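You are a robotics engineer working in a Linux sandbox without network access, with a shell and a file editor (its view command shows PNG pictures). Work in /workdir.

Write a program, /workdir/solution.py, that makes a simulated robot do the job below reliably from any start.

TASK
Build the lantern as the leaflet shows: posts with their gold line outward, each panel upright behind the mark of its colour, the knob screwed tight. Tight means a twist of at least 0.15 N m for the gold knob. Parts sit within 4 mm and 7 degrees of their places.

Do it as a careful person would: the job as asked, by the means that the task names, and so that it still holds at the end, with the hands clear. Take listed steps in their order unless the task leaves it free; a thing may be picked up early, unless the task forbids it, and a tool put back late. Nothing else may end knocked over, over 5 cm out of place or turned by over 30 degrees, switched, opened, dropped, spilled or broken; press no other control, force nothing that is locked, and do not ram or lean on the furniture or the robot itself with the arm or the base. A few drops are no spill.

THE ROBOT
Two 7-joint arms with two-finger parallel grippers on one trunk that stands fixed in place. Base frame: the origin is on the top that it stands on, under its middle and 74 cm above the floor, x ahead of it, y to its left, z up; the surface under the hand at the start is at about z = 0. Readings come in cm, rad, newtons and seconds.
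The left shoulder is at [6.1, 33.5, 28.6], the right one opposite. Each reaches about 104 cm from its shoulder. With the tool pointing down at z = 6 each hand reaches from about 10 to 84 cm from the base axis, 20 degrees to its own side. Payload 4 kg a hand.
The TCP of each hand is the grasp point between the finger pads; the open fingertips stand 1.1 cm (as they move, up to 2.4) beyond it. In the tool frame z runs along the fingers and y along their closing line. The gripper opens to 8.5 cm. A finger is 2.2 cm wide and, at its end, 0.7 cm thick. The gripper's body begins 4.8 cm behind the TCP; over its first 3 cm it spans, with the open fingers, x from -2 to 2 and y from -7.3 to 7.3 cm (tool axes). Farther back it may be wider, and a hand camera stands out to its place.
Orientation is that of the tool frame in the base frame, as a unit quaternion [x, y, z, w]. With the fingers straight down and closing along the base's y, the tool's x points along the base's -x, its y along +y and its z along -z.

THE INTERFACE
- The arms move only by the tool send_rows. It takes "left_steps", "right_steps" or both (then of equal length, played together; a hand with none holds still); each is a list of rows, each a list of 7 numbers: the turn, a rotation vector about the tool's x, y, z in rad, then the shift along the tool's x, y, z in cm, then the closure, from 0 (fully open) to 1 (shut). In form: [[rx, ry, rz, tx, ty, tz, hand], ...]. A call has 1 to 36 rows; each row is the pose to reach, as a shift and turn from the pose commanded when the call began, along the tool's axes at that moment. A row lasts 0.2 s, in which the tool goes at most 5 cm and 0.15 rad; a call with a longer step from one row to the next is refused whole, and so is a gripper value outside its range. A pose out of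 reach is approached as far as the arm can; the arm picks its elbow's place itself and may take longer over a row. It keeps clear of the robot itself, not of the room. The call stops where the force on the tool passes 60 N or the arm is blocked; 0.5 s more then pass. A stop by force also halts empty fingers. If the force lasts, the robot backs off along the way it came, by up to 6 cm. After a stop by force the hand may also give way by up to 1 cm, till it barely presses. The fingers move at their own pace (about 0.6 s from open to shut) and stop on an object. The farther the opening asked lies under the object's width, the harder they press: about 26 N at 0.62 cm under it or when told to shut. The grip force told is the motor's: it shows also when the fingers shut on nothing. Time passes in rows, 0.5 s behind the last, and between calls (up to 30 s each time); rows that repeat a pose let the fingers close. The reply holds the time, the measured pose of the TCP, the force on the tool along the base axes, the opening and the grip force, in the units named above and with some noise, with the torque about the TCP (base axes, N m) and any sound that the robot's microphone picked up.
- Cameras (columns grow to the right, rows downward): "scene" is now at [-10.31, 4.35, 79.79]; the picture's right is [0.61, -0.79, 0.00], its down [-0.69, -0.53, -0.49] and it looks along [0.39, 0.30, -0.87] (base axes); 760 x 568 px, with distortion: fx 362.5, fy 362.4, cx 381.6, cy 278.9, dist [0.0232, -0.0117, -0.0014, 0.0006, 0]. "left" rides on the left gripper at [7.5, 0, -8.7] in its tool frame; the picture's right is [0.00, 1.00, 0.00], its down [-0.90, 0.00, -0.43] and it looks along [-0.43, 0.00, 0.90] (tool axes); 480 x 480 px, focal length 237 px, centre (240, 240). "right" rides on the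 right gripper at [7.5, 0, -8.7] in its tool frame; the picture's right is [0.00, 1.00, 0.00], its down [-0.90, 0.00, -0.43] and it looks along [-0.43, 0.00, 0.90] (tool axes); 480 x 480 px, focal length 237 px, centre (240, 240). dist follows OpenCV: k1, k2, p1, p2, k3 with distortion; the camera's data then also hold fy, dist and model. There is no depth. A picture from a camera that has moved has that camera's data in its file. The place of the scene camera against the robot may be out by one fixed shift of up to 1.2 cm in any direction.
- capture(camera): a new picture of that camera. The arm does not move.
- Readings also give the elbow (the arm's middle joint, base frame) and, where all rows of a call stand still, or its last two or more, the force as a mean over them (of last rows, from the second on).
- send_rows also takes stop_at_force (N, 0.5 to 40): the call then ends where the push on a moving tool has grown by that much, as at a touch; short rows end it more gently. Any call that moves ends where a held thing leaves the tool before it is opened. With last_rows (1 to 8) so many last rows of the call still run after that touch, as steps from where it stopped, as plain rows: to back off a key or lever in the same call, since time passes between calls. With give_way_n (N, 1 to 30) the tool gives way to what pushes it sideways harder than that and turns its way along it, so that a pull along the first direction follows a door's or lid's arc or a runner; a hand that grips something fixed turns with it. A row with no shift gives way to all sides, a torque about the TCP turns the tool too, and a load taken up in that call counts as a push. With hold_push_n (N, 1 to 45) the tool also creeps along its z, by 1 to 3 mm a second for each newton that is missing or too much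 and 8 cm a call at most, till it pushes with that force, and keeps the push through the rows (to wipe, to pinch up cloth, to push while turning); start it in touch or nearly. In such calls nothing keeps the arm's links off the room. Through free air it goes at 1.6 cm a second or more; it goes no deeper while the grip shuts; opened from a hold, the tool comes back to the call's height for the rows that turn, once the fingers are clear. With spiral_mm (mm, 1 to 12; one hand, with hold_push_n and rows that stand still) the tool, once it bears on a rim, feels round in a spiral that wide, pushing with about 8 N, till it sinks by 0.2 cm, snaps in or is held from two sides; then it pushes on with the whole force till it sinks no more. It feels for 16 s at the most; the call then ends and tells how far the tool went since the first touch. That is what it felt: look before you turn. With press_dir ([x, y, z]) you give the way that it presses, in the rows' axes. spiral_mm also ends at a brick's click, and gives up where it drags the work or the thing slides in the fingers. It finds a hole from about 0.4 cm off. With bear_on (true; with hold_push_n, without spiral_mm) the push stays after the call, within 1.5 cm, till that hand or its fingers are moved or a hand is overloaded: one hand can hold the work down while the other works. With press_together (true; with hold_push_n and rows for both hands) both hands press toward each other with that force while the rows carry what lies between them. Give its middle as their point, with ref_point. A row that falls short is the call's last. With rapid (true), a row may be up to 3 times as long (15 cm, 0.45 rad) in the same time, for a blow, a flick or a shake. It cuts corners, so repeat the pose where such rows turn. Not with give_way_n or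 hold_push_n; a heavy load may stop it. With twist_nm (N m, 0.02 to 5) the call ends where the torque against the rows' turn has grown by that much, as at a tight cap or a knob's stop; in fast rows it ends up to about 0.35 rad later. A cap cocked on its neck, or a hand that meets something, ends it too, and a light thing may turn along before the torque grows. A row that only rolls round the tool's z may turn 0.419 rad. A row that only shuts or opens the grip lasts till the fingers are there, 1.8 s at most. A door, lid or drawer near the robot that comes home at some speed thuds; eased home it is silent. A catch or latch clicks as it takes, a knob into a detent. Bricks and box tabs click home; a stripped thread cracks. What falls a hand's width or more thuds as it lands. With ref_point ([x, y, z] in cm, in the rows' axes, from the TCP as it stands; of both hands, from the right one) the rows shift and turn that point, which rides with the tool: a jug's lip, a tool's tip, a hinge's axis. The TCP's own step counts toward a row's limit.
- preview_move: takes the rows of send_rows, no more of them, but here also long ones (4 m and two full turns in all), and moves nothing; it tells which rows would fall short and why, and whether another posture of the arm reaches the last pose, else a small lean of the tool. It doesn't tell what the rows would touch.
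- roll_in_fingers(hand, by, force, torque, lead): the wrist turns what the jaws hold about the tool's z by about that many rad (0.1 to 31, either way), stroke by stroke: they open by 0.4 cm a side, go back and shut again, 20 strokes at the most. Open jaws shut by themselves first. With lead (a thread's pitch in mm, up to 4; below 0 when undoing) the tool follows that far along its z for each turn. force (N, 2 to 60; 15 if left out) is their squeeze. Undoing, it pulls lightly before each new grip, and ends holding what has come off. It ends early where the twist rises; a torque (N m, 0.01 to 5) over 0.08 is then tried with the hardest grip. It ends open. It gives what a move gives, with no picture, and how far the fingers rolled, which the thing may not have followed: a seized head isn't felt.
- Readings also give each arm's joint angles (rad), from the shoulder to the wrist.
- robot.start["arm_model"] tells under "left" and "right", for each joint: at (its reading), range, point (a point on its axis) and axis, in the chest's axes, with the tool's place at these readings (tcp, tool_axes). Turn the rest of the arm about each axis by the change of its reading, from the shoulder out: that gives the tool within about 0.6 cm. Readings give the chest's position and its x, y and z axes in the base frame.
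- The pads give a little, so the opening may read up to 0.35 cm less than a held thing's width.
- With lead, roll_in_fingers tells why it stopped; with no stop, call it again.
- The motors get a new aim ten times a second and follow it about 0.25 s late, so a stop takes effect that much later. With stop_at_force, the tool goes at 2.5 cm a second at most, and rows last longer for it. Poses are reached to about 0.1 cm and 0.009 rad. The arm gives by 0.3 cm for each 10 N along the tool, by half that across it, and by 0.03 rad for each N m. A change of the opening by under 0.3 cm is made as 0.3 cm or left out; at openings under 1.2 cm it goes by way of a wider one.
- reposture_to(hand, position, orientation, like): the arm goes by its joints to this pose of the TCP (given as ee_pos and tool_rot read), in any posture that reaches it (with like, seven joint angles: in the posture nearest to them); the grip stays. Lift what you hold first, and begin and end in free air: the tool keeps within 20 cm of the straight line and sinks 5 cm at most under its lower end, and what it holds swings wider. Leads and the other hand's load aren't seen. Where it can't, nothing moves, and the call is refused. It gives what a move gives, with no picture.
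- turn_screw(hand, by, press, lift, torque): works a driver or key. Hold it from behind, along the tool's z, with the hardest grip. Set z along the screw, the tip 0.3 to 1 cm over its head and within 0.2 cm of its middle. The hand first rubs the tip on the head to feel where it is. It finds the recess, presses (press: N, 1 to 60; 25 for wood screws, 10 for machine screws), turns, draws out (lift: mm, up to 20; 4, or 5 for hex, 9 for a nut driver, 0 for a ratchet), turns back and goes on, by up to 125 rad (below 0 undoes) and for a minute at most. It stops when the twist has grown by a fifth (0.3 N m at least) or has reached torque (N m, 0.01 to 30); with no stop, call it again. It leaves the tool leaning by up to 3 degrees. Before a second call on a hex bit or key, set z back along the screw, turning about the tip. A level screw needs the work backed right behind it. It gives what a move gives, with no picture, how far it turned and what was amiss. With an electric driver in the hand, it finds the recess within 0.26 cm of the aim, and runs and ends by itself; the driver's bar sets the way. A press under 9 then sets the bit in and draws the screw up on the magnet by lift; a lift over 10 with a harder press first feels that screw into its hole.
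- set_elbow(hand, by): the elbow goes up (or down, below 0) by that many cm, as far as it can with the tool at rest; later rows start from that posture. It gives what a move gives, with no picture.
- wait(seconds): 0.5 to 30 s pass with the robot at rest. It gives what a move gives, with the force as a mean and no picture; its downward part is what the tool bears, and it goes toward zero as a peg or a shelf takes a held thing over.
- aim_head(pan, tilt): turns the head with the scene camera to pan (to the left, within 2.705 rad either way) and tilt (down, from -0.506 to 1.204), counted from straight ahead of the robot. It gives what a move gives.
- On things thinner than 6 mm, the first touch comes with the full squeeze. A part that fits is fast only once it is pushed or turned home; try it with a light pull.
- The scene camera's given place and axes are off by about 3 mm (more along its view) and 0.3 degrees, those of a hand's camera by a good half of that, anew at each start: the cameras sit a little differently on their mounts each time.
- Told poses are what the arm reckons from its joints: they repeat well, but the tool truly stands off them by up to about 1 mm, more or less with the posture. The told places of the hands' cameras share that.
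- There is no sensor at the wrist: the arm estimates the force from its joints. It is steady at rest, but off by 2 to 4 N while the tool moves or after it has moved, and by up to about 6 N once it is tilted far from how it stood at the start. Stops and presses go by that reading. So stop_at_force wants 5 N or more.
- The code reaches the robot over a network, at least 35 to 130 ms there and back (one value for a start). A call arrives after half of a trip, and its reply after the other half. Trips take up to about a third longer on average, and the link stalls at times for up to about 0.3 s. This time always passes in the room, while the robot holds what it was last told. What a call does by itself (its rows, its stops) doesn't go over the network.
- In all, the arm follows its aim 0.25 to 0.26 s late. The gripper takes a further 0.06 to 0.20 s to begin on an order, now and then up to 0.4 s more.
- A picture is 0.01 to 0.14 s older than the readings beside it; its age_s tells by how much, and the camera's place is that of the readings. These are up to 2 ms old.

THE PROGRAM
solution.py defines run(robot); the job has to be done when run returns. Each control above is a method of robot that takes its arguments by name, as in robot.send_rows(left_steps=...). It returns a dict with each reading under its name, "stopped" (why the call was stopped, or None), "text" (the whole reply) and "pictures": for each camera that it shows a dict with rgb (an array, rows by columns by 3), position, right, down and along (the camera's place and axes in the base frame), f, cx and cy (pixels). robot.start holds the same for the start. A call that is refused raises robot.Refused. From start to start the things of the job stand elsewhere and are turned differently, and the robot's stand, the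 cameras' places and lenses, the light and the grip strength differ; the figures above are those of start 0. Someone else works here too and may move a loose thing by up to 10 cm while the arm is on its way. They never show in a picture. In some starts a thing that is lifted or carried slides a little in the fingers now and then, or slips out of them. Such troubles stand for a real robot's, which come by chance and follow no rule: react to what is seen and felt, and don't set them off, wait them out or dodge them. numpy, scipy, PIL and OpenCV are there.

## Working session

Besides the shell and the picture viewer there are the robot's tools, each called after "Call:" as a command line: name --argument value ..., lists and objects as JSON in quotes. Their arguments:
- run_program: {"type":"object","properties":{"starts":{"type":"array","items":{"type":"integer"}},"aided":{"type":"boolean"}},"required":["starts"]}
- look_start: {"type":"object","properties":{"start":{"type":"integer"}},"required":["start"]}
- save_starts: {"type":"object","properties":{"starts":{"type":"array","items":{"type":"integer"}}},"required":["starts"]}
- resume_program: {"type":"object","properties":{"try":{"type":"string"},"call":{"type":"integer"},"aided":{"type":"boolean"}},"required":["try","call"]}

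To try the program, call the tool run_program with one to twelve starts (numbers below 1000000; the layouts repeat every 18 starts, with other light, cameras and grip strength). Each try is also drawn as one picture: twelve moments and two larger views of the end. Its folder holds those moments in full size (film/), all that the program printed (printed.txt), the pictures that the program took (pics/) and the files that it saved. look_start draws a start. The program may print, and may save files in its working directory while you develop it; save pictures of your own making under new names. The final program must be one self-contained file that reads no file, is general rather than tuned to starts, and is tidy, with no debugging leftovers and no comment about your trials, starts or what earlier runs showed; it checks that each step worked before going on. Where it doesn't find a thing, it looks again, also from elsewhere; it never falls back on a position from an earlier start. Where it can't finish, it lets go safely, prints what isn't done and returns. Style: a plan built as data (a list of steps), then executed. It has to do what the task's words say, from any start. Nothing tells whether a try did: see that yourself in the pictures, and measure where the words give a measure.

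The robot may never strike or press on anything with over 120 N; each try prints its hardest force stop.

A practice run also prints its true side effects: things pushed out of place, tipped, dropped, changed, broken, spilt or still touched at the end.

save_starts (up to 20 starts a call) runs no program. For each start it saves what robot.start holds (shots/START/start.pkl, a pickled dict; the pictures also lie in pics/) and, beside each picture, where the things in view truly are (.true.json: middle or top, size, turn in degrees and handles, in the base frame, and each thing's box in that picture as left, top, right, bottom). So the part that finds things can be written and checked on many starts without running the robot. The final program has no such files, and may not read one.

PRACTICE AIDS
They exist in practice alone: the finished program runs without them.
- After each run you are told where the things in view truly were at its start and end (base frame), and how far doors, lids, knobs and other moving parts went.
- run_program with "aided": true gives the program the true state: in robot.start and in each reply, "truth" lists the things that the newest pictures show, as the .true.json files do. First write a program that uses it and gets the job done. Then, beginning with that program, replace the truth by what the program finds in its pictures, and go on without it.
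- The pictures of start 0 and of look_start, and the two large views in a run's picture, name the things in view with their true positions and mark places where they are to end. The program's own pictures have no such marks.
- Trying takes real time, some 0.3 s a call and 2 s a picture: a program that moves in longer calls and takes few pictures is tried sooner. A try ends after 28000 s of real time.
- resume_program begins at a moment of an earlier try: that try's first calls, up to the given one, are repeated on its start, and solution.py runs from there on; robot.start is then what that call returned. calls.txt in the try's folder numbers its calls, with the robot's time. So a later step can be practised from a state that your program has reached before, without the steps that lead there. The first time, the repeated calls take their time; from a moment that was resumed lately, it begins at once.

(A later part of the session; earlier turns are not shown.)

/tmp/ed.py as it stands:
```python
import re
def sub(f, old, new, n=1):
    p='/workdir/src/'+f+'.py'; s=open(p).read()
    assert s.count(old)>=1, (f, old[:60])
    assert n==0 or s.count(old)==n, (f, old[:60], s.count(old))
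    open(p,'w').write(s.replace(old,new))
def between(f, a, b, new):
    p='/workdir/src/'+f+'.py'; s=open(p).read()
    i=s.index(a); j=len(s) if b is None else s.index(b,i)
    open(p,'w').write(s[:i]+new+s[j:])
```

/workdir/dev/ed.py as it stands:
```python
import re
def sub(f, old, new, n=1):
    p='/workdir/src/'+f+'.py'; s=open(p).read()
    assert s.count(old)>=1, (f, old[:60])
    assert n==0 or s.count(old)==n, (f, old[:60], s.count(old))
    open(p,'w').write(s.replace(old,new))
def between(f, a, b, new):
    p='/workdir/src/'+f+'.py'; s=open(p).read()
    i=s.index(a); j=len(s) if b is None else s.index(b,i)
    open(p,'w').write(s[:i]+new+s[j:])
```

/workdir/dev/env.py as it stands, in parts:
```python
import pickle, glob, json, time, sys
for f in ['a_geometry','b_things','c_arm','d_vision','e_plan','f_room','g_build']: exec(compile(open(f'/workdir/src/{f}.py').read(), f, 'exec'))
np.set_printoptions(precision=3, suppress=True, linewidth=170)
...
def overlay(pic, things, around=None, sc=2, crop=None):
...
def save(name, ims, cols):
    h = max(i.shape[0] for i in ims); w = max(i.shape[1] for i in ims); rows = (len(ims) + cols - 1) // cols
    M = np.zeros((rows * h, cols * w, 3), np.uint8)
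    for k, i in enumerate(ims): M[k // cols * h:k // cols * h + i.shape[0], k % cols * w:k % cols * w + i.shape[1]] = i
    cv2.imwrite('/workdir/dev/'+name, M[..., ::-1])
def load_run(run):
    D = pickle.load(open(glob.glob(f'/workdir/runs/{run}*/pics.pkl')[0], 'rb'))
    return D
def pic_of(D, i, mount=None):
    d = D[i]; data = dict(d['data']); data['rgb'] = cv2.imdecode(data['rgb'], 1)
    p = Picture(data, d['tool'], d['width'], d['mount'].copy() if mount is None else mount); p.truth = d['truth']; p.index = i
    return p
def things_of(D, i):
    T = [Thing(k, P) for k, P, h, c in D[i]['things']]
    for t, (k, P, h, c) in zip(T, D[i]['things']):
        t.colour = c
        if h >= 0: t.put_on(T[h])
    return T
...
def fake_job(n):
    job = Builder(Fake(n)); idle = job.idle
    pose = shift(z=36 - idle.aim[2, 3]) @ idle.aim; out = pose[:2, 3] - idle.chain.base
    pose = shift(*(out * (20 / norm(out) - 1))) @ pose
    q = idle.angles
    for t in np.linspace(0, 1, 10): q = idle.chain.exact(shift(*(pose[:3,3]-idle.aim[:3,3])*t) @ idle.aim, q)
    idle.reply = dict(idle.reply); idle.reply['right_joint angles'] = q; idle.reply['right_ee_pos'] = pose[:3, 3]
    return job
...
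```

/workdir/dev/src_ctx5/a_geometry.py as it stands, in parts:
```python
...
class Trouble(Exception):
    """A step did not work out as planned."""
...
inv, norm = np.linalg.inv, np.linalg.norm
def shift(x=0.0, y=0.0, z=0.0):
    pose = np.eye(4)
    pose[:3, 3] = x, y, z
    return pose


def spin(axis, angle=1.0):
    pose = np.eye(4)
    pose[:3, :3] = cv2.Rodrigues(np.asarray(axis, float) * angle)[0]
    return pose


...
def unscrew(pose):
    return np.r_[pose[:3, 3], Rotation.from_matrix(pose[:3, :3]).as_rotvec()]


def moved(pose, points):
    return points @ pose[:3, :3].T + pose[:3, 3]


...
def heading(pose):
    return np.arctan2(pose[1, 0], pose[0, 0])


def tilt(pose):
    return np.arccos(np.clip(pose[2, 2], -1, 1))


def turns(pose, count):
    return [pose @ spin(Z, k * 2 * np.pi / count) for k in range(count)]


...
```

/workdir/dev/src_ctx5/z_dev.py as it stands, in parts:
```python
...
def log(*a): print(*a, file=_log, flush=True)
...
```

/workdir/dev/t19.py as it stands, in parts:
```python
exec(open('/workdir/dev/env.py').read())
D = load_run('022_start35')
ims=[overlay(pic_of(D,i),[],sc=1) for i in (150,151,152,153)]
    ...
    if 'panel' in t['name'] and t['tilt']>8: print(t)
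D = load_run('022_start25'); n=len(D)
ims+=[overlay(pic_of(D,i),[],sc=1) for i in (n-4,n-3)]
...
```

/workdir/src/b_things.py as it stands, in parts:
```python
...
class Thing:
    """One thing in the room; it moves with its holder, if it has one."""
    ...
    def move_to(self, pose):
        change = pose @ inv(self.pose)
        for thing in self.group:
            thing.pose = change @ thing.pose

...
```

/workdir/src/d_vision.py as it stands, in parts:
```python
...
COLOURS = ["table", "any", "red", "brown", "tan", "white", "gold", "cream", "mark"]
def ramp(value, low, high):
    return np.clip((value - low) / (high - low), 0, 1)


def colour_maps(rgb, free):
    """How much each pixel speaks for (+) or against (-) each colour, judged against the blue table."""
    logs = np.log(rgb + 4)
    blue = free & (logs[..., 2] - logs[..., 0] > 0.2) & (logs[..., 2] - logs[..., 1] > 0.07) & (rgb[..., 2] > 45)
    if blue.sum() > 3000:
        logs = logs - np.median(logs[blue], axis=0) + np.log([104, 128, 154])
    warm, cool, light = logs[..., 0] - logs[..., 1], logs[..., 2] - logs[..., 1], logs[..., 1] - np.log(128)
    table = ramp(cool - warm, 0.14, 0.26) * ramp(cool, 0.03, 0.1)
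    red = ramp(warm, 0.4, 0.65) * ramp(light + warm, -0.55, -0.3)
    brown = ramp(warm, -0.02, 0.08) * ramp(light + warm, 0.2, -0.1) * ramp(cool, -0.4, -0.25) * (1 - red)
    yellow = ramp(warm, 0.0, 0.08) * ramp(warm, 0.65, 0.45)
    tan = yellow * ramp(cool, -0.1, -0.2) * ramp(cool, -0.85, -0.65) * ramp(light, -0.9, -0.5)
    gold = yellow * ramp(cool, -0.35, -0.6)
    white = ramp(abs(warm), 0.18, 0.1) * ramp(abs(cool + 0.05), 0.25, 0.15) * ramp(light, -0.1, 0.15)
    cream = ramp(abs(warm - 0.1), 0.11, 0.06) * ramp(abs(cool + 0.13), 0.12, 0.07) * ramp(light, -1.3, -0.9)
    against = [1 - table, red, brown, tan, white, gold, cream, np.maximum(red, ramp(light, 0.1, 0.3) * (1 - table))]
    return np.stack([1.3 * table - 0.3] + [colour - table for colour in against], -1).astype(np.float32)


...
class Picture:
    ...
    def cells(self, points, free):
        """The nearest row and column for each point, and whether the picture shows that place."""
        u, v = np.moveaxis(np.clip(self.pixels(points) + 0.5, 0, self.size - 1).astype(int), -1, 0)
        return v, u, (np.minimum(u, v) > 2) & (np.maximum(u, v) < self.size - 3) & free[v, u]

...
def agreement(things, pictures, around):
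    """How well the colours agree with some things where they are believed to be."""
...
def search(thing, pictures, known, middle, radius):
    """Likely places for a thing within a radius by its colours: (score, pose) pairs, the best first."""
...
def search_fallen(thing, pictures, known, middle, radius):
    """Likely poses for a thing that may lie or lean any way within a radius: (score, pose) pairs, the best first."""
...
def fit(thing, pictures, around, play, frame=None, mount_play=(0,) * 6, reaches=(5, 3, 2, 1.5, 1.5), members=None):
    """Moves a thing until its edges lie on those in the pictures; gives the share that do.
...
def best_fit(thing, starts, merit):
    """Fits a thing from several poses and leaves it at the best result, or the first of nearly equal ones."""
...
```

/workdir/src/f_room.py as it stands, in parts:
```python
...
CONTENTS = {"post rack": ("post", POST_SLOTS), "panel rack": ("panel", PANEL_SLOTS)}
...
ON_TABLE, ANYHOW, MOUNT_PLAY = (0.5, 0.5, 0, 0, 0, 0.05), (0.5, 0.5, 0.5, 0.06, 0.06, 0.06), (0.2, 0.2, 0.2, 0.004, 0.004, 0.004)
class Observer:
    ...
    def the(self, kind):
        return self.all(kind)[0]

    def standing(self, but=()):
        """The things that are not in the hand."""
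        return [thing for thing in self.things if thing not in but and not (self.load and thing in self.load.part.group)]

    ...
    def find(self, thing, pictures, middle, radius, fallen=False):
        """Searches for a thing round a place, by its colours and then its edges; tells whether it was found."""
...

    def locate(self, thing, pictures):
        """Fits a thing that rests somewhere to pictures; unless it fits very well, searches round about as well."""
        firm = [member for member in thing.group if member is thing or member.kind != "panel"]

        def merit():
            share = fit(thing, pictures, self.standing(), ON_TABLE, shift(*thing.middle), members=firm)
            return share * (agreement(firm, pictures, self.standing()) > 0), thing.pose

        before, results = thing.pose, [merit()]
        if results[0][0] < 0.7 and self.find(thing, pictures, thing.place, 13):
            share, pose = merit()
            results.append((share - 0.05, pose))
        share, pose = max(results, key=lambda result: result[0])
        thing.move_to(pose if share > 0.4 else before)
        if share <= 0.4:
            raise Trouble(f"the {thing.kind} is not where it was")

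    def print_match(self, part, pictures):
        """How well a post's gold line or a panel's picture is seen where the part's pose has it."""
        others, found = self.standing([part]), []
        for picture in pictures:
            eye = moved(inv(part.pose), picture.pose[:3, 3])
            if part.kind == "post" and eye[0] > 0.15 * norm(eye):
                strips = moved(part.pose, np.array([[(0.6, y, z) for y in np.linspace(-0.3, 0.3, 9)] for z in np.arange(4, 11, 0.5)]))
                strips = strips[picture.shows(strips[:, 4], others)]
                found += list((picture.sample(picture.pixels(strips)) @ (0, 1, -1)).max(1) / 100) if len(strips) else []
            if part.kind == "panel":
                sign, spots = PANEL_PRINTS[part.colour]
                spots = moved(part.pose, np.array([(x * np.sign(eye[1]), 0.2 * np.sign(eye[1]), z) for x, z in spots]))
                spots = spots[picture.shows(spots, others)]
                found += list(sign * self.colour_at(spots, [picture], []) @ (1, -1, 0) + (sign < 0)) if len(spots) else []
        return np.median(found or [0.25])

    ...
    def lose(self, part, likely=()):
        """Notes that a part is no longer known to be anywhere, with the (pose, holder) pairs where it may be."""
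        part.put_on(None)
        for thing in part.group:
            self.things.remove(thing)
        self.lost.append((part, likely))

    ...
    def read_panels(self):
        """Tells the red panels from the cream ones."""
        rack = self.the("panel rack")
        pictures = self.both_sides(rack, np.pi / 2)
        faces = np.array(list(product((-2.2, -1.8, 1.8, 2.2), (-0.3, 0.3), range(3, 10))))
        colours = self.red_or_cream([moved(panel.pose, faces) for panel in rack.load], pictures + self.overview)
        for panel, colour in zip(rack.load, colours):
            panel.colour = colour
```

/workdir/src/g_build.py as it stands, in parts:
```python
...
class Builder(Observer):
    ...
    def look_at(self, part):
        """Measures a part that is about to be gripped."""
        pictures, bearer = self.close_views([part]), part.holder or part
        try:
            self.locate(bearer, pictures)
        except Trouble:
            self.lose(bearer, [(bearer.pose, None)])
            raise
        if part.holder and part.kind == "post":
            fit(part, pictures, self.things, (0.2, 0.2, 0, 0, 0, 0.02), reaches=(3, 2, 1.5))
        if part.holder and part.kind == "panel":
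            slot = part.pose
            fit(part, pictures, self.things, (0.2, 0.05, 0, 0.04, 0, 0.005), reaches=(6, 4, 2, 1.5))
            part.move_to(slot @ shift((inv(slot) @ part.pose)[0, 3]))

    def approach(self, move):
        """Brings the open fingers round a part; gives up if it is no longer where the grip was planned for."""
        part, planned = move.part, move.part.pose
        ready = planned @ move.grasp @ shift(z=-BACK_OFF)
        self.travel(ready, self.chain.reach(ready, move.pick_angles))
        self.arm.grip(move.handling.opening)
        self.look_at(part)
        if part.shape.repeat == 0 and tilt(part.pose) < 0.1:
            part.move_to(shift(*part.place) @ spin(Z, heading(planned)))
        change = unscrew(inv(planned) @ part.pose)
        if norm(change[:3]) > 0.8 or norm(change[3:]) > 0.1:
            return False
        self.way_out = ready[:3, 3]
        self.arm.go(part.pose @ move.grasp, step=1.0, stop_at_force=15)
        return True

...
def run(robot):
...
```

View /workdir/dev/o.png

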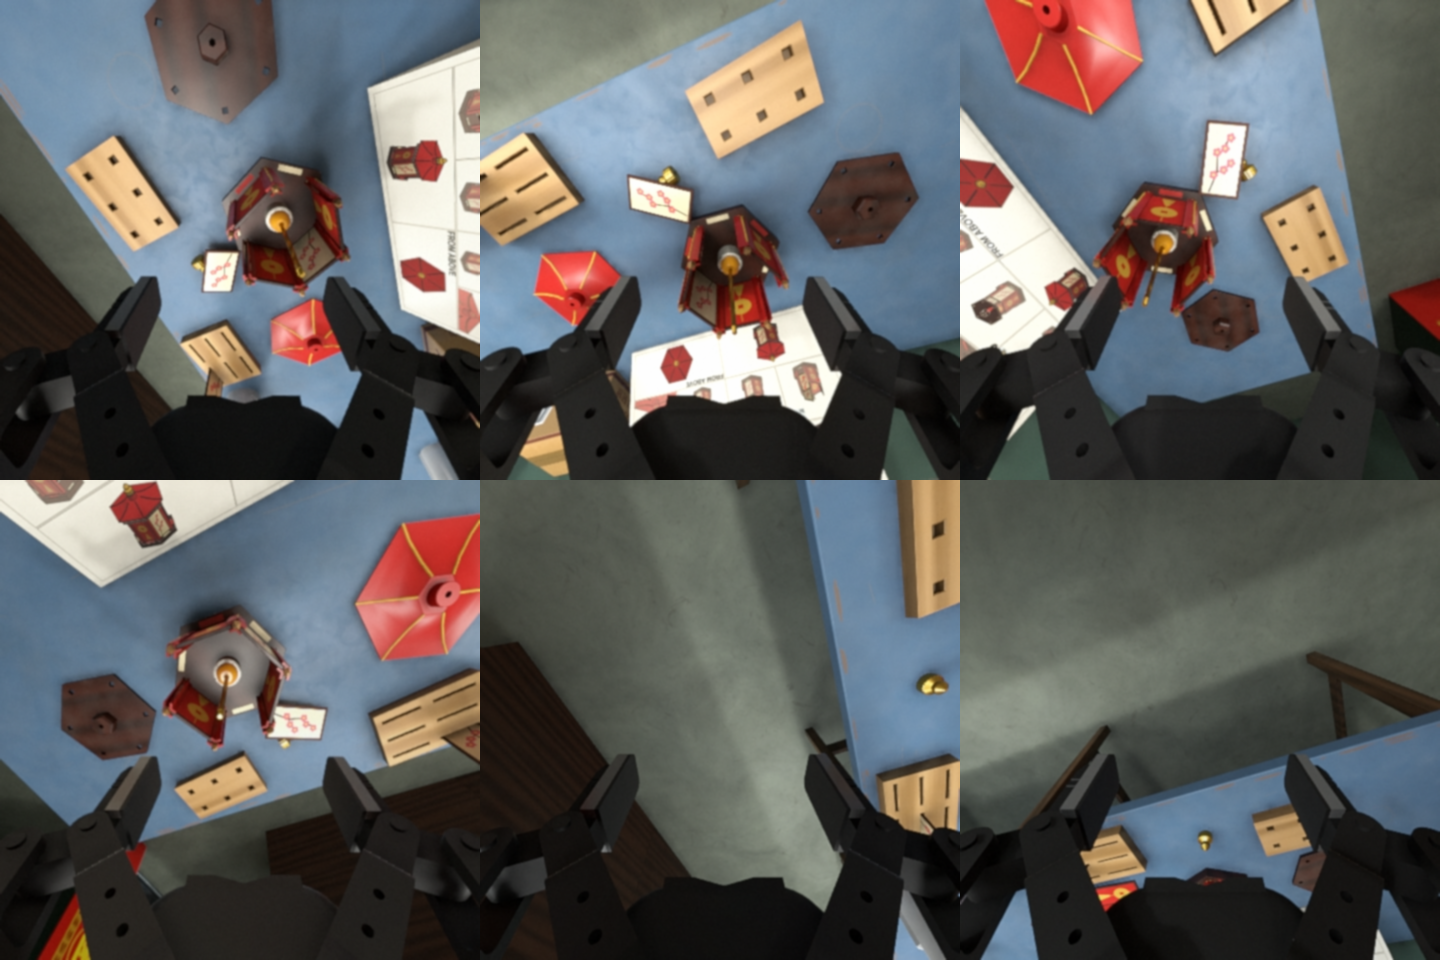

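```bash
cd /workdir/dev; cat o1.txt o2.txt | cut -c1-250; cat > t22.py <<'E'
exec(open('/workdir/dev/env.py').read())
def show(run, idx, k, col, mid, rad):
    D = load_run(run); job = fake_job(int(run.split('start')[1])%18); job.things = things_of(D, k)
    P=[pic_of(D,i) for i in idx]; tr=[t for p in P for t in p.truth if 'panel' in t['name'] and t['tilt']>20][:1]
    print(run, [(t['centre'],t['tilt']) for t in tr])
    for p in P:
        v,u,s = p.cells(np.array(tr[0]['centre'])+np.random.default_rng(0).normal(size=(40,3))*(1.5,1.5,0), p.free)
        if s.any(): print('  ', p.index, np.median(p.rgb[v,u][s],0), p.maps[v,u,COLOURS.index(col)][s].mean().round(2))
    part=Thing('panel',shift(*mid)); part.colour=col; t0=time.time()
    r=search_fallen(part,P,job.things,np.array(mid),rad)
    print('  ',time.time()-t0,[(round(s,2),moved(q,part.shape.solid.middle).round(1).tolist(),round(np.degrees(tilt(q)))) for s,q in r[:3]])
show('022_start35',range(150,154),150,'cream',(47,55,7),22)
show('022_start35',range(143,154),150,'cream',(47,55,7),60)
D=load_run('022_start25'); n=len(D); print(n)
show('022_start25',range(n-11,n),n-1,'red',(24,49,7),60)
E
python t22.py;  sed -n 195,268p ../runs/022_start25/log.txt | cut -c1-150 | grep -v "fit \(roof\|crown\|knob\|post rack\)"
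```

```text
020_start9 r=58 21s 66 35 40 la5@40 fo1@15 [ASIDE foot True by 12 tilt 0] po3@-18 po3@-18 po3@-18 po3@-10 po4@10 po4@-10 pa2@10 pa3@10 pa3@10 pa2@10 pa3@18 pa5@-18 cr7@-46 ro3@0 kn2@0
021_start10 r=48 28s 73 40 34 la5@40 po2@-18 po3@-10 po3@-10 po3@-18 po3@0 po4@-18 pa4@18 pa5@25 pa7@25 pa6@18 pa8@32 pa10@40 cr2@12 ro2@12 kn8@45 [ASIDE knob True by 5 tilt 0] kn2@0
021_start11 r=55 37s 76 39 34 la6@40 po2@-18 po3@-18 po3@-18 po3@-10 po4@0 po4@-10 pa4@-10 pa5@25 pa5@10 pa7@-25 pa7@32 pa9@40 cr3@-24 ro2@12 kn1@90 [ASIDE knob True by 1 tilt 90] kn4@-45 [ASIDE knob True by 2 tilt 0] kn2@0
021_start13 r=47 27s 72 36 32 la5@40 po3@-10 po3@-18 po3@-18 po3@-18 po3@-10 po4@0 pa5@25 pa5@25 pa5@-10 pa7@32 pa8@40 pa2@65 [ASIDE panel True by 4 tilt 0] pa10@32 cr4@24 ro2@12 kn2@0
022_start35 [([41.9, 53.7, 1.8], 101)]
   150 [252.685 238.885 222.716] 0.2
   151 [252.931 240.273 213.125] 0.28
   152 [253.117 235.306 230.492] 0.02
   153 [244.303 221.969 208.44 ] 0.24
   1.9302802085876465 [(np.float32(0.07), [49.4, 51.8, 4.6], 66), (np.float32(0.06), [48.0, 52.9, 3.4], 86), (np.float32(0.06), [45.8, 52.5, 3.0], 71)]
022_start35 [([41.9, 53.7, 1.8], 101)]
   143 [250.846 229.675 214.687] 0.28
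   144 [252.98  243.812 233.446] 0.09
   145 [253.484 239.634 227.203] 0.24
   146 [252.926 237.751 224.185] 0.15
   147 [252.548 230.149 217.946] 0.06
   148 [246.793 217.617 206.781] 0.1
   150 [252.685 238.885 222.716] 0.2
   151 [252.931 240.273 213.125] 0.28
   152 [253.117 235.306 230.492] 0.02
   153 [244.303 221.969 208.44 ] 0.24
   5.05063009262085 [(np.float32(0.23), [3.0, 34.8, 8.2], 159), (np.float32(0.23), [3.8, 33.3, 11.4], 27), (np.float32(0.23), [3.9, 33.5, 11.1], 157)]
226
022_start25 [([34.3, 40.7, 0.6], 92)]
   215 [213.087  94.244  71.751] 0.67
   216 [216.208  83.241  69.288] 0.64
   218 [147.356  54.161  38.919] 0.76
   219 [224.782  96.213  58.059] 0.73
   220 [210.27   88.526  55.272] 0.75
   221 [188.227  75.862  61.604] 0.69
   5.489405393600464 [(np.float32(0.42), [33.0, 42.3, 1.9], 90), (np.float32(0.42), [33.1, 42.3, 1.8], 91), (np.float32(0.41), [33.0, 42.1, 2.1], 80)]
  fit panel rack [110, 111] s0.82 d [0.28 0.02 0.00] [0 0 -0] z 0.00 
  fit panel [110, 111] s0.35 d [-0.16 0.01 0.00] [-16 -0 1] z 0.60 T [0.04 0.25 0.00] yaw 0.2 tilt 3/1
  fit foot [112, 113] s0.76 d [-0.02 0.04 0.00] [0 0 -0] z 0.00 T [0.05 -0.00 0.05] yaw 0.5 tilt 0/0
LOWER #391
  best panel [114] [0.87 0.60 0.59] d [0.06 0.23 -0.26] [-32 -3 -3] z 15.75 T [-0.03 0.02 0.26] yaw -0.2 tilt 3/2
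CHECK_SEATED #397 panel
  fit foot [115, 116] s0.69 d [-0.07 0.05 0.00] [0 0 -2] z 0.00 T [0.08 0.04 0.05] yaw 0.6 tilt 0/0
  fit panel [115, 116] s0.59 d [0.02 0.07 -0.01] [5 5 13] z 1.99 T [0.03 0.19 0.01] yaw 0.9 tilt 0/0
ASSEMBLE #401 panel
 moves panel ['4.6@25', '5.0@18', '6.0@-10'] q [-0.11 0.40 0.00 2.28 0.48 0.80 0.52] [-0.46 0.69 0.00 1.43 -0.45 1.20 -1.07] 2.2s
  fit panel rack [117, 118] s0.78 d [0.06 -0.07 0.00] [0 0 0] z 0.00 
  fit panel [117, 118] s0.47 d [0.02 0.01 0.00] [-53 0 -1] z 0.60 T [-0.21 0.09 0.01] yaw 0.3 tilt 5/3
  fit foot [120, 121] s0.65 d [0.05 0.01 0.00] [0 0 5] z 0.00 T [0.07 -0.01 0.05] yaw 0.3 tilt 0/0
LOWER #421
  best panel [122] [0.68 0.61 0.41] d [0.03 0.27 -0.28] [-34 -3 2] z 15.70 T [0.00 -0.09 0.31] yaw 0.4 tilt 6/2
CHECK_SEATED #427 panel
  fit foot [123, 124] s0.66 d [0.12 0.04 0.00] [0 0 6] z 0.00 T [0.07 -0.08 0.05] yaw 0.3 tilt 0/0
  fit panel [123, 124] s0.53 d [-0.01 0.08 0.40] [42 -6 -1] z 2.40 T [-0.01 -0.29 -0.39] yaw 0.3 tilt 0/2
  TROUBLE check_seated the panel does not sit in its place
  TROUBLE assemble the panel does not sit in its place
RECOVER #431
  fit foot [130, 131] s0.63 d [-0.16 -0.09 0.00] [0 0 -5] z 0.00 T [0.05 0.10 0.05] yaw 0.5 tilt 0/0
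  fit panel rack [130, 131] s0.79 d [-0.12 0.02 0.00] [0 0 7] z 0.00 
FIND_LOST #448 panel
  fit panel [134, 135] s0.57 d [-0.03 0.10 0.04] [3 -2 -11] z 2.04 T [-0.03 -0.06 -0.04] yaw 0.9 tilt 0/0
  search panel
  fallen panel 0.15 [53.1 45.3 15.9] 139
  fit panel [134, 135] s0.35 d [0.15 0.05 -0.16] [-28 -27 58] z 15.89 T [-0.14 -0.89 -4.45] yaw -23.3 tilt 0/139
  fit panel [134, 135] s0.33 d [0.02 0.03 -0.04] [12 12 24] z 18.02 T [-0.01 -1.01 -5.88] yaw -1.1 tilt 0/151
  fit panel [134, 135] s0.34 d [-0.22 0.06 -0.00] [19 38 21] z 7.16 T [-0.71 -0.53 -4.22] yaw -17.4 tilt 0/34
  fit panel [134, 135] s0.33 d [-0.09 -0.06 0.16] [-8 23 27] z 10.10 T [0.68 -1.39 -7.51] yaw 1.4 tilt 0/27
  fit panel [134, 135] s0.37 d [-0.09 0.43 -0.02] [43 12 2] z 9.09 T [0.44 -1.31 -6.02] yaw -8.0 tilt 0/37
  fit panel [134, 135] s0.39 d [-0.16 -0.09 -0.08] [-54 39 -12] z 18.04 T [0.83 -1.20 -5.69] yaw 0.0 tilt 0/156
EXAMINE #457 panel
  fit panel [138, 139] s0.33 d [-0.14 -0.27 -0.27] [-38 35 4] z 18.41 T [0.92 -1.24 -5.97] yaw 1.0 tilt 0/159
  best panel [138, 139] [0.59 0.58 0.56] d [-0.02 -0.01 0.06] [-1 1 -2] z 18.35 T [0.91 -1.21 -5.91] yaw 0.9 tilt 0/159
  fit panel [138, 139] s0.34 d [0.01 0.01 0.01] [-0 4 -1] z 18.34 T [0.94 -1.21 -5.89] yaw 0.9 tilt 0/159
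  search panel
  fallen panel 0.23 [23.6 49.5 13.1] 171
  fit panel [130, 131] s0.45 d [0.32 0.12 -0.23] [34 -71 21] z 13.33 T [0.94 -0.64 -1.95] yaw 0.1 tilt 3/174
  fit panel [130, 131] s0.49 d [0.17 0.12 0.12] [-12 -5 68] z 11.62 T [0.92 -0.69 -0.27] yaw -2.4 tilt 3/172
  fit panel [130, 131] s0.43 d [0.10 -0.05 -0.44] [-11 -3 28] z 10.44 T [1.13 -0.89 0.90] yaw -6.3 tilt 3/171
  fit panel [130, 131] s0.45 d [0.51 -0.80 0.16] [-21 -39 -60] z 6.29 T [-15.28 -50.05 -3.48] yaw -74.4 tilt 3/54
  fit panel [130, 131] s0.28 d [-0.00 0.60 0.03] [1 -1 16] z 6.63 T [-48.33 60.75 3.05] yaw -44.6 tilt 0/115
  fit panel [130, 131] s0.28 d [0.15 0.57 -0.06] [-4 2 51] z 9.15 T [-14.20 -46.32 -6.59] yaw -87.3 tilt 3/50
EXAMINE #465 panel
  fit panel [142, 143] s0.53 d [0.34 0.12 0.19] [-19 -42 45] z 11.42 T [0.70 -0.65 -0.06] yaw -0.1 tilt 3/173
  best panel [142, 143] [0.78 0.77 0.77] d [0.02 -0.00 -0.00] [-2 -11 2] z 11.43 T [0.72 -0.61 -0.07] yaw -0.1 tilt 3/173
  fit panel [142, 143] s0.55 d [0.00 -0.00 0.00] [0 -1 -0] z 11.43 T [0.72 -0.61 -0.06] yaw -0.1 tilt 3/173
  agree panel 0.16
ASSEMBLE #473 panel
SET_ASIDE #473 panel
 moves panel ['3.8@55'] q [-1.06 1.33 0.00 0.56 -0.59 1.46 1.97] [-0.07 0.80 0.00 1.94 0.72 1.24 0.32] 0.2s
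 moves panel ['4.7@45'] q [-0.59 0.85 0.00 2.16 -0.24 -0.66 0.04] [-0.14 0.68 0.00 2.01 0.69 1.10 0.41] 0.3s
 moves panel ['5.4@32'] q [-1.46 0.46 0.00 2.28 -0.57 0.87 -0.41] [-0.73 0.41 0.00 2.03 -0.93 0.63 -1.30] 0.7s
  fit panel rack [144, 145] s0.76 d [0.08 0.10 0.00] [0 0 -4] z 0.00 
  fit panel [144, 145] s0.53 d [-0.01 0.01 0.00] [-11 -0 -0] z 0.60 T [-0.09 0.16 0.00] yaw 0.1 tilt 3/1
  fit foot [146, 147] s0.72 d [0.10 0.08 0.00] [0 0 6] z 0.00 T [0.08 -0.02 0.05] yaw 0.2 tilt 0/0
LOWER #489
  best panel [148] [0.74 0.63 0.63] d [-0.05 -0.24 0.17] [-63 3 2] z 16.09 T [-0.11 0.03 -0.18] yaw 0.3 tilt 3/4
CHECK_SEATED #495 panel
  fit foot [149, 150] s0.67 d [0.04 0.08 0.00] [0 0 4] z 0.00 T [0.11 0.03 0.05] yaw 0.3 tilt 0/0
  fit panel [149, 150] s0.62 d [-0.03 -0.05 0.05] [-15 -5 16] z 2.05 T [0.10 0.00 -0.05] yaw 0.4 tilt 0/1
ASSEMBLE #499 panel
SET_ASIDE #499 panel
 moves panel ['3.3@55'] q [-1.06 1.33 0.00 0.56 -0.59 1.46 1.97] [-0.07 0.80 0.00 1.95 0.73 1.24 0.32] 0.1s
 moves panel ['3.9@55'] q [-1.14 0.96 -0.80 2.02 -1.04 -0.72 1.17] [-0.07 0.80 0.00 1.95 0.73 1.24 0.32] 0.2s
SET_ASIDE #499 panel
  TROUBLE assemble no grip takes the panel off its place
RECOVER #499
```

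```bash
cd /workdir/dev; python - <<'E'
exec(open('/workdir/dev/env.py').read())
D=load_run('022_start25'); last=None
for i,d in enumerate(D):
    s=[(t['name'][:1],t['centre'],t['tilt']) for t in d['truth'] if 'panel' in t['name'] and t['tilt']>8]
    if s: print(i,d['call'],s); break
for i in (15,16,96,97,103,110,117,125):
    print(i,[(t['name'][:1],t['centre'][:2]) for t in D[i]['truth'] if 'panel' in t['name']], [(c[:1],P[:2,3].round(1).tolist()) for k,P,h,c in D[i]['things'] if k=='panel' and c])
E
awk '/ASSEMBLE.*panel/{f=1} f' ../runs/022_start25/log.txt | head -22 | cut -c1-170; grep -A3 READ_PANELS ../runs/022_start25/log.txt
```

```text
100 342 [('r', [34.3, 40.7, 0.6], 92)]
15 [('r', [27.2, 57.8]), ('c', [21.2, 52.0]), ('r', [30.0, 55.0]), ('c', [24.0, 49.1]), ('r', [32.8, 52.1]), ('c', [26.8, 46.2])] []
16 [('r', [27.2, 57.8]), ('c', [21.2, 52.0]), ('r', [30.0, 55.0]), ('c', [24.0, 49.1]), ('r', [32.8, 52.1]), ('c', [26.8, 46.2])] []
96 [('r', [27.2, 57.8]), ('c', [21.2, 52.0]), ('r', [30.0, 55.0]), ('c', [24.0, 49.1]), ('r', [32.8, 52.1]), ('c', [26.8, 46.2])] [('c', [26.4, 45.4]), ('c', [23.6, 48.3]), ('c', [20.8, 51.1]), ('r', [32.4, 51.3]), ('r', [29.6, 54.1]), ('r', [26.8, 57.0])]
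97 [('r', [27.2, 57.8]), ('c', [21.2, 52.0]), ('r', [30.0, 54.9]), ('c', [23.9, 49.1]), ('r', [54.3, 56.2]), ('c', [26.5, 46.3])] [('c', [26.4, 45.5]), ('c', [23.6, 48.4]), ('c', [20.8, 51.3]), ('r', [54.1, 55.9]), ('r', [29.7, 54.2]), ('r', [26.9, 57.1])]
103 [('r', [27.2, 57.8]), ('c', [21.2, 52.0]), ('r', [30.0, 54.9]), ('c', [23.9, 49.1]), ('r', [34.3, 40.7]), ('c', [26.5, 46.3])] [('c', [26.4, 45.5]), ('c', [23.6, 48.4]), ('c', [20.8, 51.3]), ('r', [54.1, 55.9]), ('r', [29.7, 54.2]), ('r', [26.9, 57.1])]
110 [('r', [27.2, 57.8]), ('c', [21.1, 52.0]), ('r', [50.3, 45.8]), ('c', [23.9, 49.1]), ('r', [34.3, 40.7]), ('c', [26.5, 46.3])] [('c', [26.6, 45.8]), ('c', [23.8, 48.7]), ('c', [21.1, 51.6]), ('r', [54.2, 56.0]), ('r', [50.4, 45.8]), ('r', [27.1, 57.4])]
117 [('r', [61.0, 47.7]), ('c', [21.1, 52.0]), ('r', [50.3, 45.8]), ('c', [23.9, 49.1]), ('r', [34.3, 40.7]), ('c', [26.5, 46.3])] [('c', [26.8, 46.0]), ('c', [24.0, 48.9]), ('c', [21.3, 51.8]), ('r', [54.1, 55.9]), ('r', [50.3, 45.8]), ('r', [61.0, 47.6])]
125 [('r', [61.0, 47.7]), ('c', [21.1, 52.0]), ('r', [50.3, 45.8]), ('c', [23.9, 49.1]), ('r', [34.3, 40.7]), ('c', [56.2, 43.6])] [('c', [24.1, 48.9]), ('c', [21.4, 51.8]), ('r', [54.1, 56.0]), ('r', [50.3, 45.9]), ('r', [61.0, 47.7])]
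ASSEMBLE #318 panel
 moves panel ['2.5@10', '2.8@-10', '3.7@10'] q [-0.44 0.38 0.00 2.16 0.27 0.67 1.02] [-0.34 0.63 0.00 1.46 0.20 1.03 1.65] 0.7s
  fit panel rack [95, 96] s0.59 d [0.12 0.04 0.00] [0 0 -9] z 0.00 
  fit panel [95, 96] s0.55 d [0.28 -0.01 -0.00] [-16 0 -0] z 0.60 T [0.21 0.51 0.00] yaw 0.2 tilt 2/1
  fit foot [97, 98] s0.70 d [-0.06 0.02 0.00] [0 0 2] z 0.00 T [0.09 0.06 0.05] yaw 0.4 tilt 0/0
LOWER #335
  best panel [99] [0.46 0.37 0.36] d [0.17 0.84 -1.36] [22 -8 11] z 14.58 T [0.12 -0.48 1.42] yaw 0.1 tilt 3/1
CHECK_SEATED #341 panel
  fit foot [100, 101] s0.71 d [-0.06 0.02 0.00] [0 0 1] z 0.00 T [0.08 0.06 0.05] yaw 0.5 tilt 0/0
  fit panel [100, 101] s0.34 d [-0.02 -0.07 -0.04] [13 -6 -14] z 1.96 T [-24.06 -0.84 -1.36] yaw 35.3 tilt 3/1
ASSEMBLE #345 panel
 moves panel ['2.6@10', '3.7@10'] q [-0.56 0.37 0.00 2.19 0.29 0.64 1.13] [-0.32 0.61 0.00 1.49 -0.07 1.20 -0.34] 0.4s
  fit panel rack [102, 103] s0.65 d [0.36 0.02 0.00] [0 0 -1] z 0.00 
  fit panel [102, 103] s0.56 d [0.26 0.01 0.00] [-15 0 1] z 0.60 T [-0.04 0.16 0.00] yaw 0.2 tilt 3/1
  fit foot [104, 105] s0.69 d [0.07 -0.04 0.00] [0 0 -1] z 0.00 T [0.01 0.00 0.05] yaw 0.5 tilt 0/0
LOWER #361
  best panel [106] [0.73 0.72 0.70] d [0.07 0.22 -0.31] [-18 -3 -3] z 15.77 T [0.02 0.00 0.24] yaw 0.5 tilt 3/1
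CHECK_SEATED #367 panel
  fit foot [107, 108] s0.68 d [0.08 -0.04 0.00] [0 0 -0] z 0.00 T [0.01 -0.01 0.05] yaw 0.5 tilt 0/0
  fit panel [107, 108] s0.83 d [-0.00 0.07 -0.00] [1 -2 -7] z 2.00 T [-0.04 0.01 0.00] yaw -0.1 tilt 0/0
ASSEMBLE #371 panel
 moves panel ['3.6@-10'] q [-1.02 0.38 0.00 2.17 -0.28 0.66 2.05] [-0.21 0.85 0.00 1.03 0.09 1.41 -2.60] 0.4s
READ_PANELS #35
  fit panel rack [15, 16] s0.52 d [0.25 -0.00 0.00] [0 0 -3] z 0.00 
ASSEMBLE #40 lamp
SET_ASIDE #40 lamp
```

```bash
cd /workdir/dev; cat > e1.py <<'E'
exec(open('/workdir/dev/ed.py').read())
between('f_room', '    def locate(', '    def print_match', '''    def locate(self, thing, pictures):
        """Fits a thing that rests somewhere to pictures; unless it fits very well, searches round about as well."""
        firm = [member for member in thing.group if member is thing or member.kind != "panel"]

        def merit():
            share = fit(thing, pictures, self.standing(), ON_TABLE, shift(*thing.middle), members=firm)
            return share * (agreement(firm, pictures, self.standing()) > 0)

        before = thing.pose
        if merit() < 0.75:
            starts = [thing.pose] + [shift(*way[:3, 0]) @ thing.pose for way in turns(spin(Z, heading(thing.pose)), 4)]
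            starts += [thing.pose] if self.find(thing, pictures, thing.place, 13) else []
            if best_fit(thing, starts, merit) < 0.45:
                thing.move_to(before)
                raise Trouble(f"the {thing.kind} is not where it was")

    def fit_in_rack(self, part, pictures):
        """Measures how a part stands or leans in its slot; gives the share of its edges seen."""
        leans, play = ((0, 0.05, -0.05), (0.2, 0.05, 0, 0.03, 0, 0.005)) if part.kind == "panel" else ((0,), (0.2, 0.2, 0, 0, 0, 0.02))
        return best_fit(part, [part.pose @ spin(X, lean) for lean in leans],
                        lambda: fit(part, pictures, self.things, play, reaches=(4, 3, 2, 1.5)))

''')
sub('f_room', '''        faces = np.array(list(product((-2.2''', '''        for panel in rack.load:
            self.fit_in_rack(panel, pictures)
        faces = np.array(list(product((-2.2''')
between('g_build', '        if part.holder and part.kind == "post":', '\n    def approach', '''        if part.holder and part.holder.kind in CONTENTS and self.fit_in_rack(part, pictures) < 0.4:
            self.lose(part, [(part.pose, part.holder)])
            raise Trouble(f"the {part.kind} is not in its slot")
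''')
sub('d_vision', '''    cream = ramp(abs(warm - 0.1), 0.11, 0.06) * ramp(abs(cool + 0.13), 0.12, 0.07) * ramp(light, -1.3, -0.9)
''', '''    cream = ramp(abs(warm - 0.1), 0.11, 0.06) * ramp(abs(cool + 0.13), 0.12, 0.07) * ramp(light, -1.3, -0.9)
''')
E
python e1.py; cat o1.txt o2.txt | cut -c1-220 | tail -n +1 | grep -v "^020_start9\|start1[013] "; cat > t23.py <<'E'
exec(open('/workdir/dev/env.py').read())
for run in sys.argv[1:]:
    D=load_run(run); job=fake_job(int(run.split('start')[1])%18); log=open(f'/workdir/runs/{run}/log.txt').read()
    import re
    out=[]
    for kind,c in (('post rack','post'),('panel rack','panel')):
        m=re.search(r'READ_%sS.*?\n(?:.*\n)*?  fit %s \[(\d+), (\d+)\]'%(c.upper(),kind),log)
        if not m: continue
        idx=[int(m[1]),int(m[2])]; job.things=things_of(D,idx[0]); rack=job.the(kind); P=[pic_of(D,i) for i in idx]
        for p in P: p.mount=P[0].mount
        P0=rack.pose
        for off in ((0,0),(0.9,0),(0,-1.3),(1.5,1.5)):
            rack.move_to(P0@shift(*off)); t0=time.time()
            try: job.locate(rack,P)
            except Trouble: out.append('LOST'); continue
            tr=np.array([t['centre'] for t in P[0].truth+P[1].truth if t['name'].endswith(c)])
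            e=np.mean([min(tr-q.middle,key=norm) for q in rack.load],0); out.append('%.2f'%norm(e[:2]))
        S=[job.fit_in_rack(q,P) for q in rack.load]
        out.append('s %.2f-%.2f e %.2f |'%(min(S),max(S),max(norm(min(tr-q.middle,key=norm)[:2]) for q in rack.load)))
    print(run,*out,'%.1fs'%(time.time()-t0),flush=True)
E
python t23.py 022_start18 022_start21 022_start23 022_start25 022_start29 022_start35 020_start7 020_start9 020_start12
```

```text
022_start18 r=28 132s 179 121 32 la7@40 fo2@15 [ASIDE foot True by 9 tilt 0] po3@18 po3@18 po4@18 po5@10 po5@-10 po6@25 pa9@40 pa11@40 pa9@55 [ASIDE panel True by 4 tilt 0] pa3@55 [ASIDE panel True by 8 tilt 0] pa3@55 [A
021_start1 r=47 27s 63 33 35 la4@40 po3@-18 po3@-18 po3@-18 po3@-10 po4@-18 po4@18 pa2@18 pa4@25 pa5@25 pa5@25 pa5@32 pa7@32 cr4@24 ro3@12 kn2@0
021_start14 r=47 29s 62 33 35 la4@40 po3@-18 po3@-18 po3@-18 po3@-10 po4@-18 po4@18 pa2@18 pa4@25 pa5@25 pa5@25 pa5@32 pa7@32 cr4@24 ro3@12 kn2@0
021_start15 r=53 21s 70 39 34 la5@40 po3@-18 po3@-10 po3@-18 po3@-18 po4@18 po4@-10 pa2@10 pa2@10 pa3@-10 pa2@-10 pa3@-10 pa3@-10 cr4@-24 ro3@12 kn2@0
022_start18 0.01 0.01 0.01 0.01 s 0.74-0.81 e 0.06 | 0.19 0.19 0.19 0.90 s 0.29-0.45 e 0.83 | 2.9s
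022_start21 0.08 0.08 0.08 0.08 s 0.74-0.86 e 0.10 | 0.25 0.24 0.25 0.25 s 0.84-0.94 e 0.10 | 2.6s
022_start23 0.06 0.06 0.06 0.06 s 0.71-0.84 e 0.11 | 0.18 1.03 0.18 0.18 s 0.85-0.97 e 0.10 | 3.9s
022_start25 0.05 0.05 0.05 0.05 s 0.57-0.84 e 0.07 | 0.27 0.27 0.26 0.26 s 0.70-0.85 e 0.11 | 1.9s
022_start29 0.00 0.00 0.00 0.00 s 0.80-0.87 e 0.07 | 0.22 0.22 0.22 0.22 s 0.82-0.88 e 0.07 | 1.4s
022_start35 0.09 0.08 0.09 LOST s 0.21-0.37 e 2.29 | 0.30 0.30 0.30 0.99 s 0.23-0.37 e 1.20 | 1.6s
020_start7 0.06 0.06 0.06 0.06 s 0.74-0.88 e 0.10 | 0.26 0.93 0.26 0.26 s 0.86-0.94 e 0.10 | 1.7s
020_start9 0.09 0.08 0.09 0.08 s 0.61-0.90 e 0.17 | 0.24 0.24 0.24 0.24 s 0.85-0.97 e 0.12 | 1.8s
020_start12 0.07 0.07 0.07 0.07 s 0.77-0.90 e 0.14 | 0.17 0.17 0.17 0.17 s 0.78-0.93 e 0.11 | 1.5s
```

```bash
cd /workdir/dev; sed -i "s|    D = pickle.load(open(glob.glob(f'/workdir/runs/{run}\*/pics.pkl')\[0\], 'rb'))|    D = pickle.load(open(f'/workdir/runs/{run}/pics.pkl', 'rb'))|" env.py; cat > t24.py <<'E'
exec(open('/workdir/dev/env.py').read())
ims=[]
for run,kind,idx,off in (('022_start23','panel rack',(15,16),(.9,0)),('022_start18','panel rack',(15,16),(1.5,1.5)),('022_start35','post rack',(13,14),(1.5,1.5))):
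    D=load_run(run); job=fake_job(int(run.split('start')[1])%18)
    job.things=things_of(D,idx[0]); rack=job.the(kind); P=[pic_of(D,i) for i in idx]; P0=rack.pose
    f=lambda: fit(rack,P,job.things,ON_TABLE,shift(*rack.middle),members=[rack])
    print(run,'true',f(),agreement([rack],P,job.things)); P0=rack.pose
    rack.move_to(P0@shift(*off)); print(' off',f(),unscrew(inv(P0)@rack.pose),agreement([rack],P,job.things))
    ims+=[overlay(p,[rack],job.things,sc=2,crop=(rack.middle+2*Z,110)) for p in P]
    r=search(rack,P,job.standing(rack.group),rack.place,13)
    for s,q in r[:4]: print('   ',round(s,2),unscrew(inv(P0)@q))
    print(' find',job.find(rack,P,rack.place,13),unscrew(inv(P0)@rack.pose))
save('o.png',ims,3)
E
python t24.py
```

```text
022_start23 true 0.9039301310043668 0.77675986
 off 0.7719298245614035 [ 0.94  -0.008  0.     0.     0.    -0.005] 0.61063635
    0.6 [-0.46  -0.165  0.     0.     0.     0.053]
    0.59 [0.378 0.102 0.    0.    0.    0.053]
    0.59 [-0.757 -0.054  0.     0.     0.     0.048]
    0.59 [-0.686  0.24   0.     0.     0.     0.02 ]
 find True [-0.002  0.001  0.     0.     0.     0.   ]
022_start18 true 0.75 0.8207348
 off 0.36548223350253806 [1.174 1.484 0.    0.    0.    0.004] 0.29216227
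    0.77 [-1.31  -0.032  0.     0.     0.    -0.039]
    0.76 [-1.383 -0.012  0.     0.     0.    -0.051]
    0.76 [-0.674 -0.165  0.     0.     0.    -0.029]
    0.76 [-1.361  0.172  0.     0.     0.    -0.056]
 find True [-0.97   0.012  0.     0.     0.     0.003]
022_start35 true 0.810126582278481 0.97460103
 off 0.18410041841004185 [1.51  1.626 0.    0.    0.    0.003] 0.46352074
    0.45 [-0.102 -0.353  0.     0.     0.    -0.007]
    0.44 [-0.213 -0.284  0.     0.     0.     0.01 ]
    0.36 [0.787 1.064 0.    0.    0.    0.216]
    0.34 [0.838 1.252 0.    0.    0.    0.463]
 find True [-0.    -0.001  0.     0.     0.     0.   ]
```

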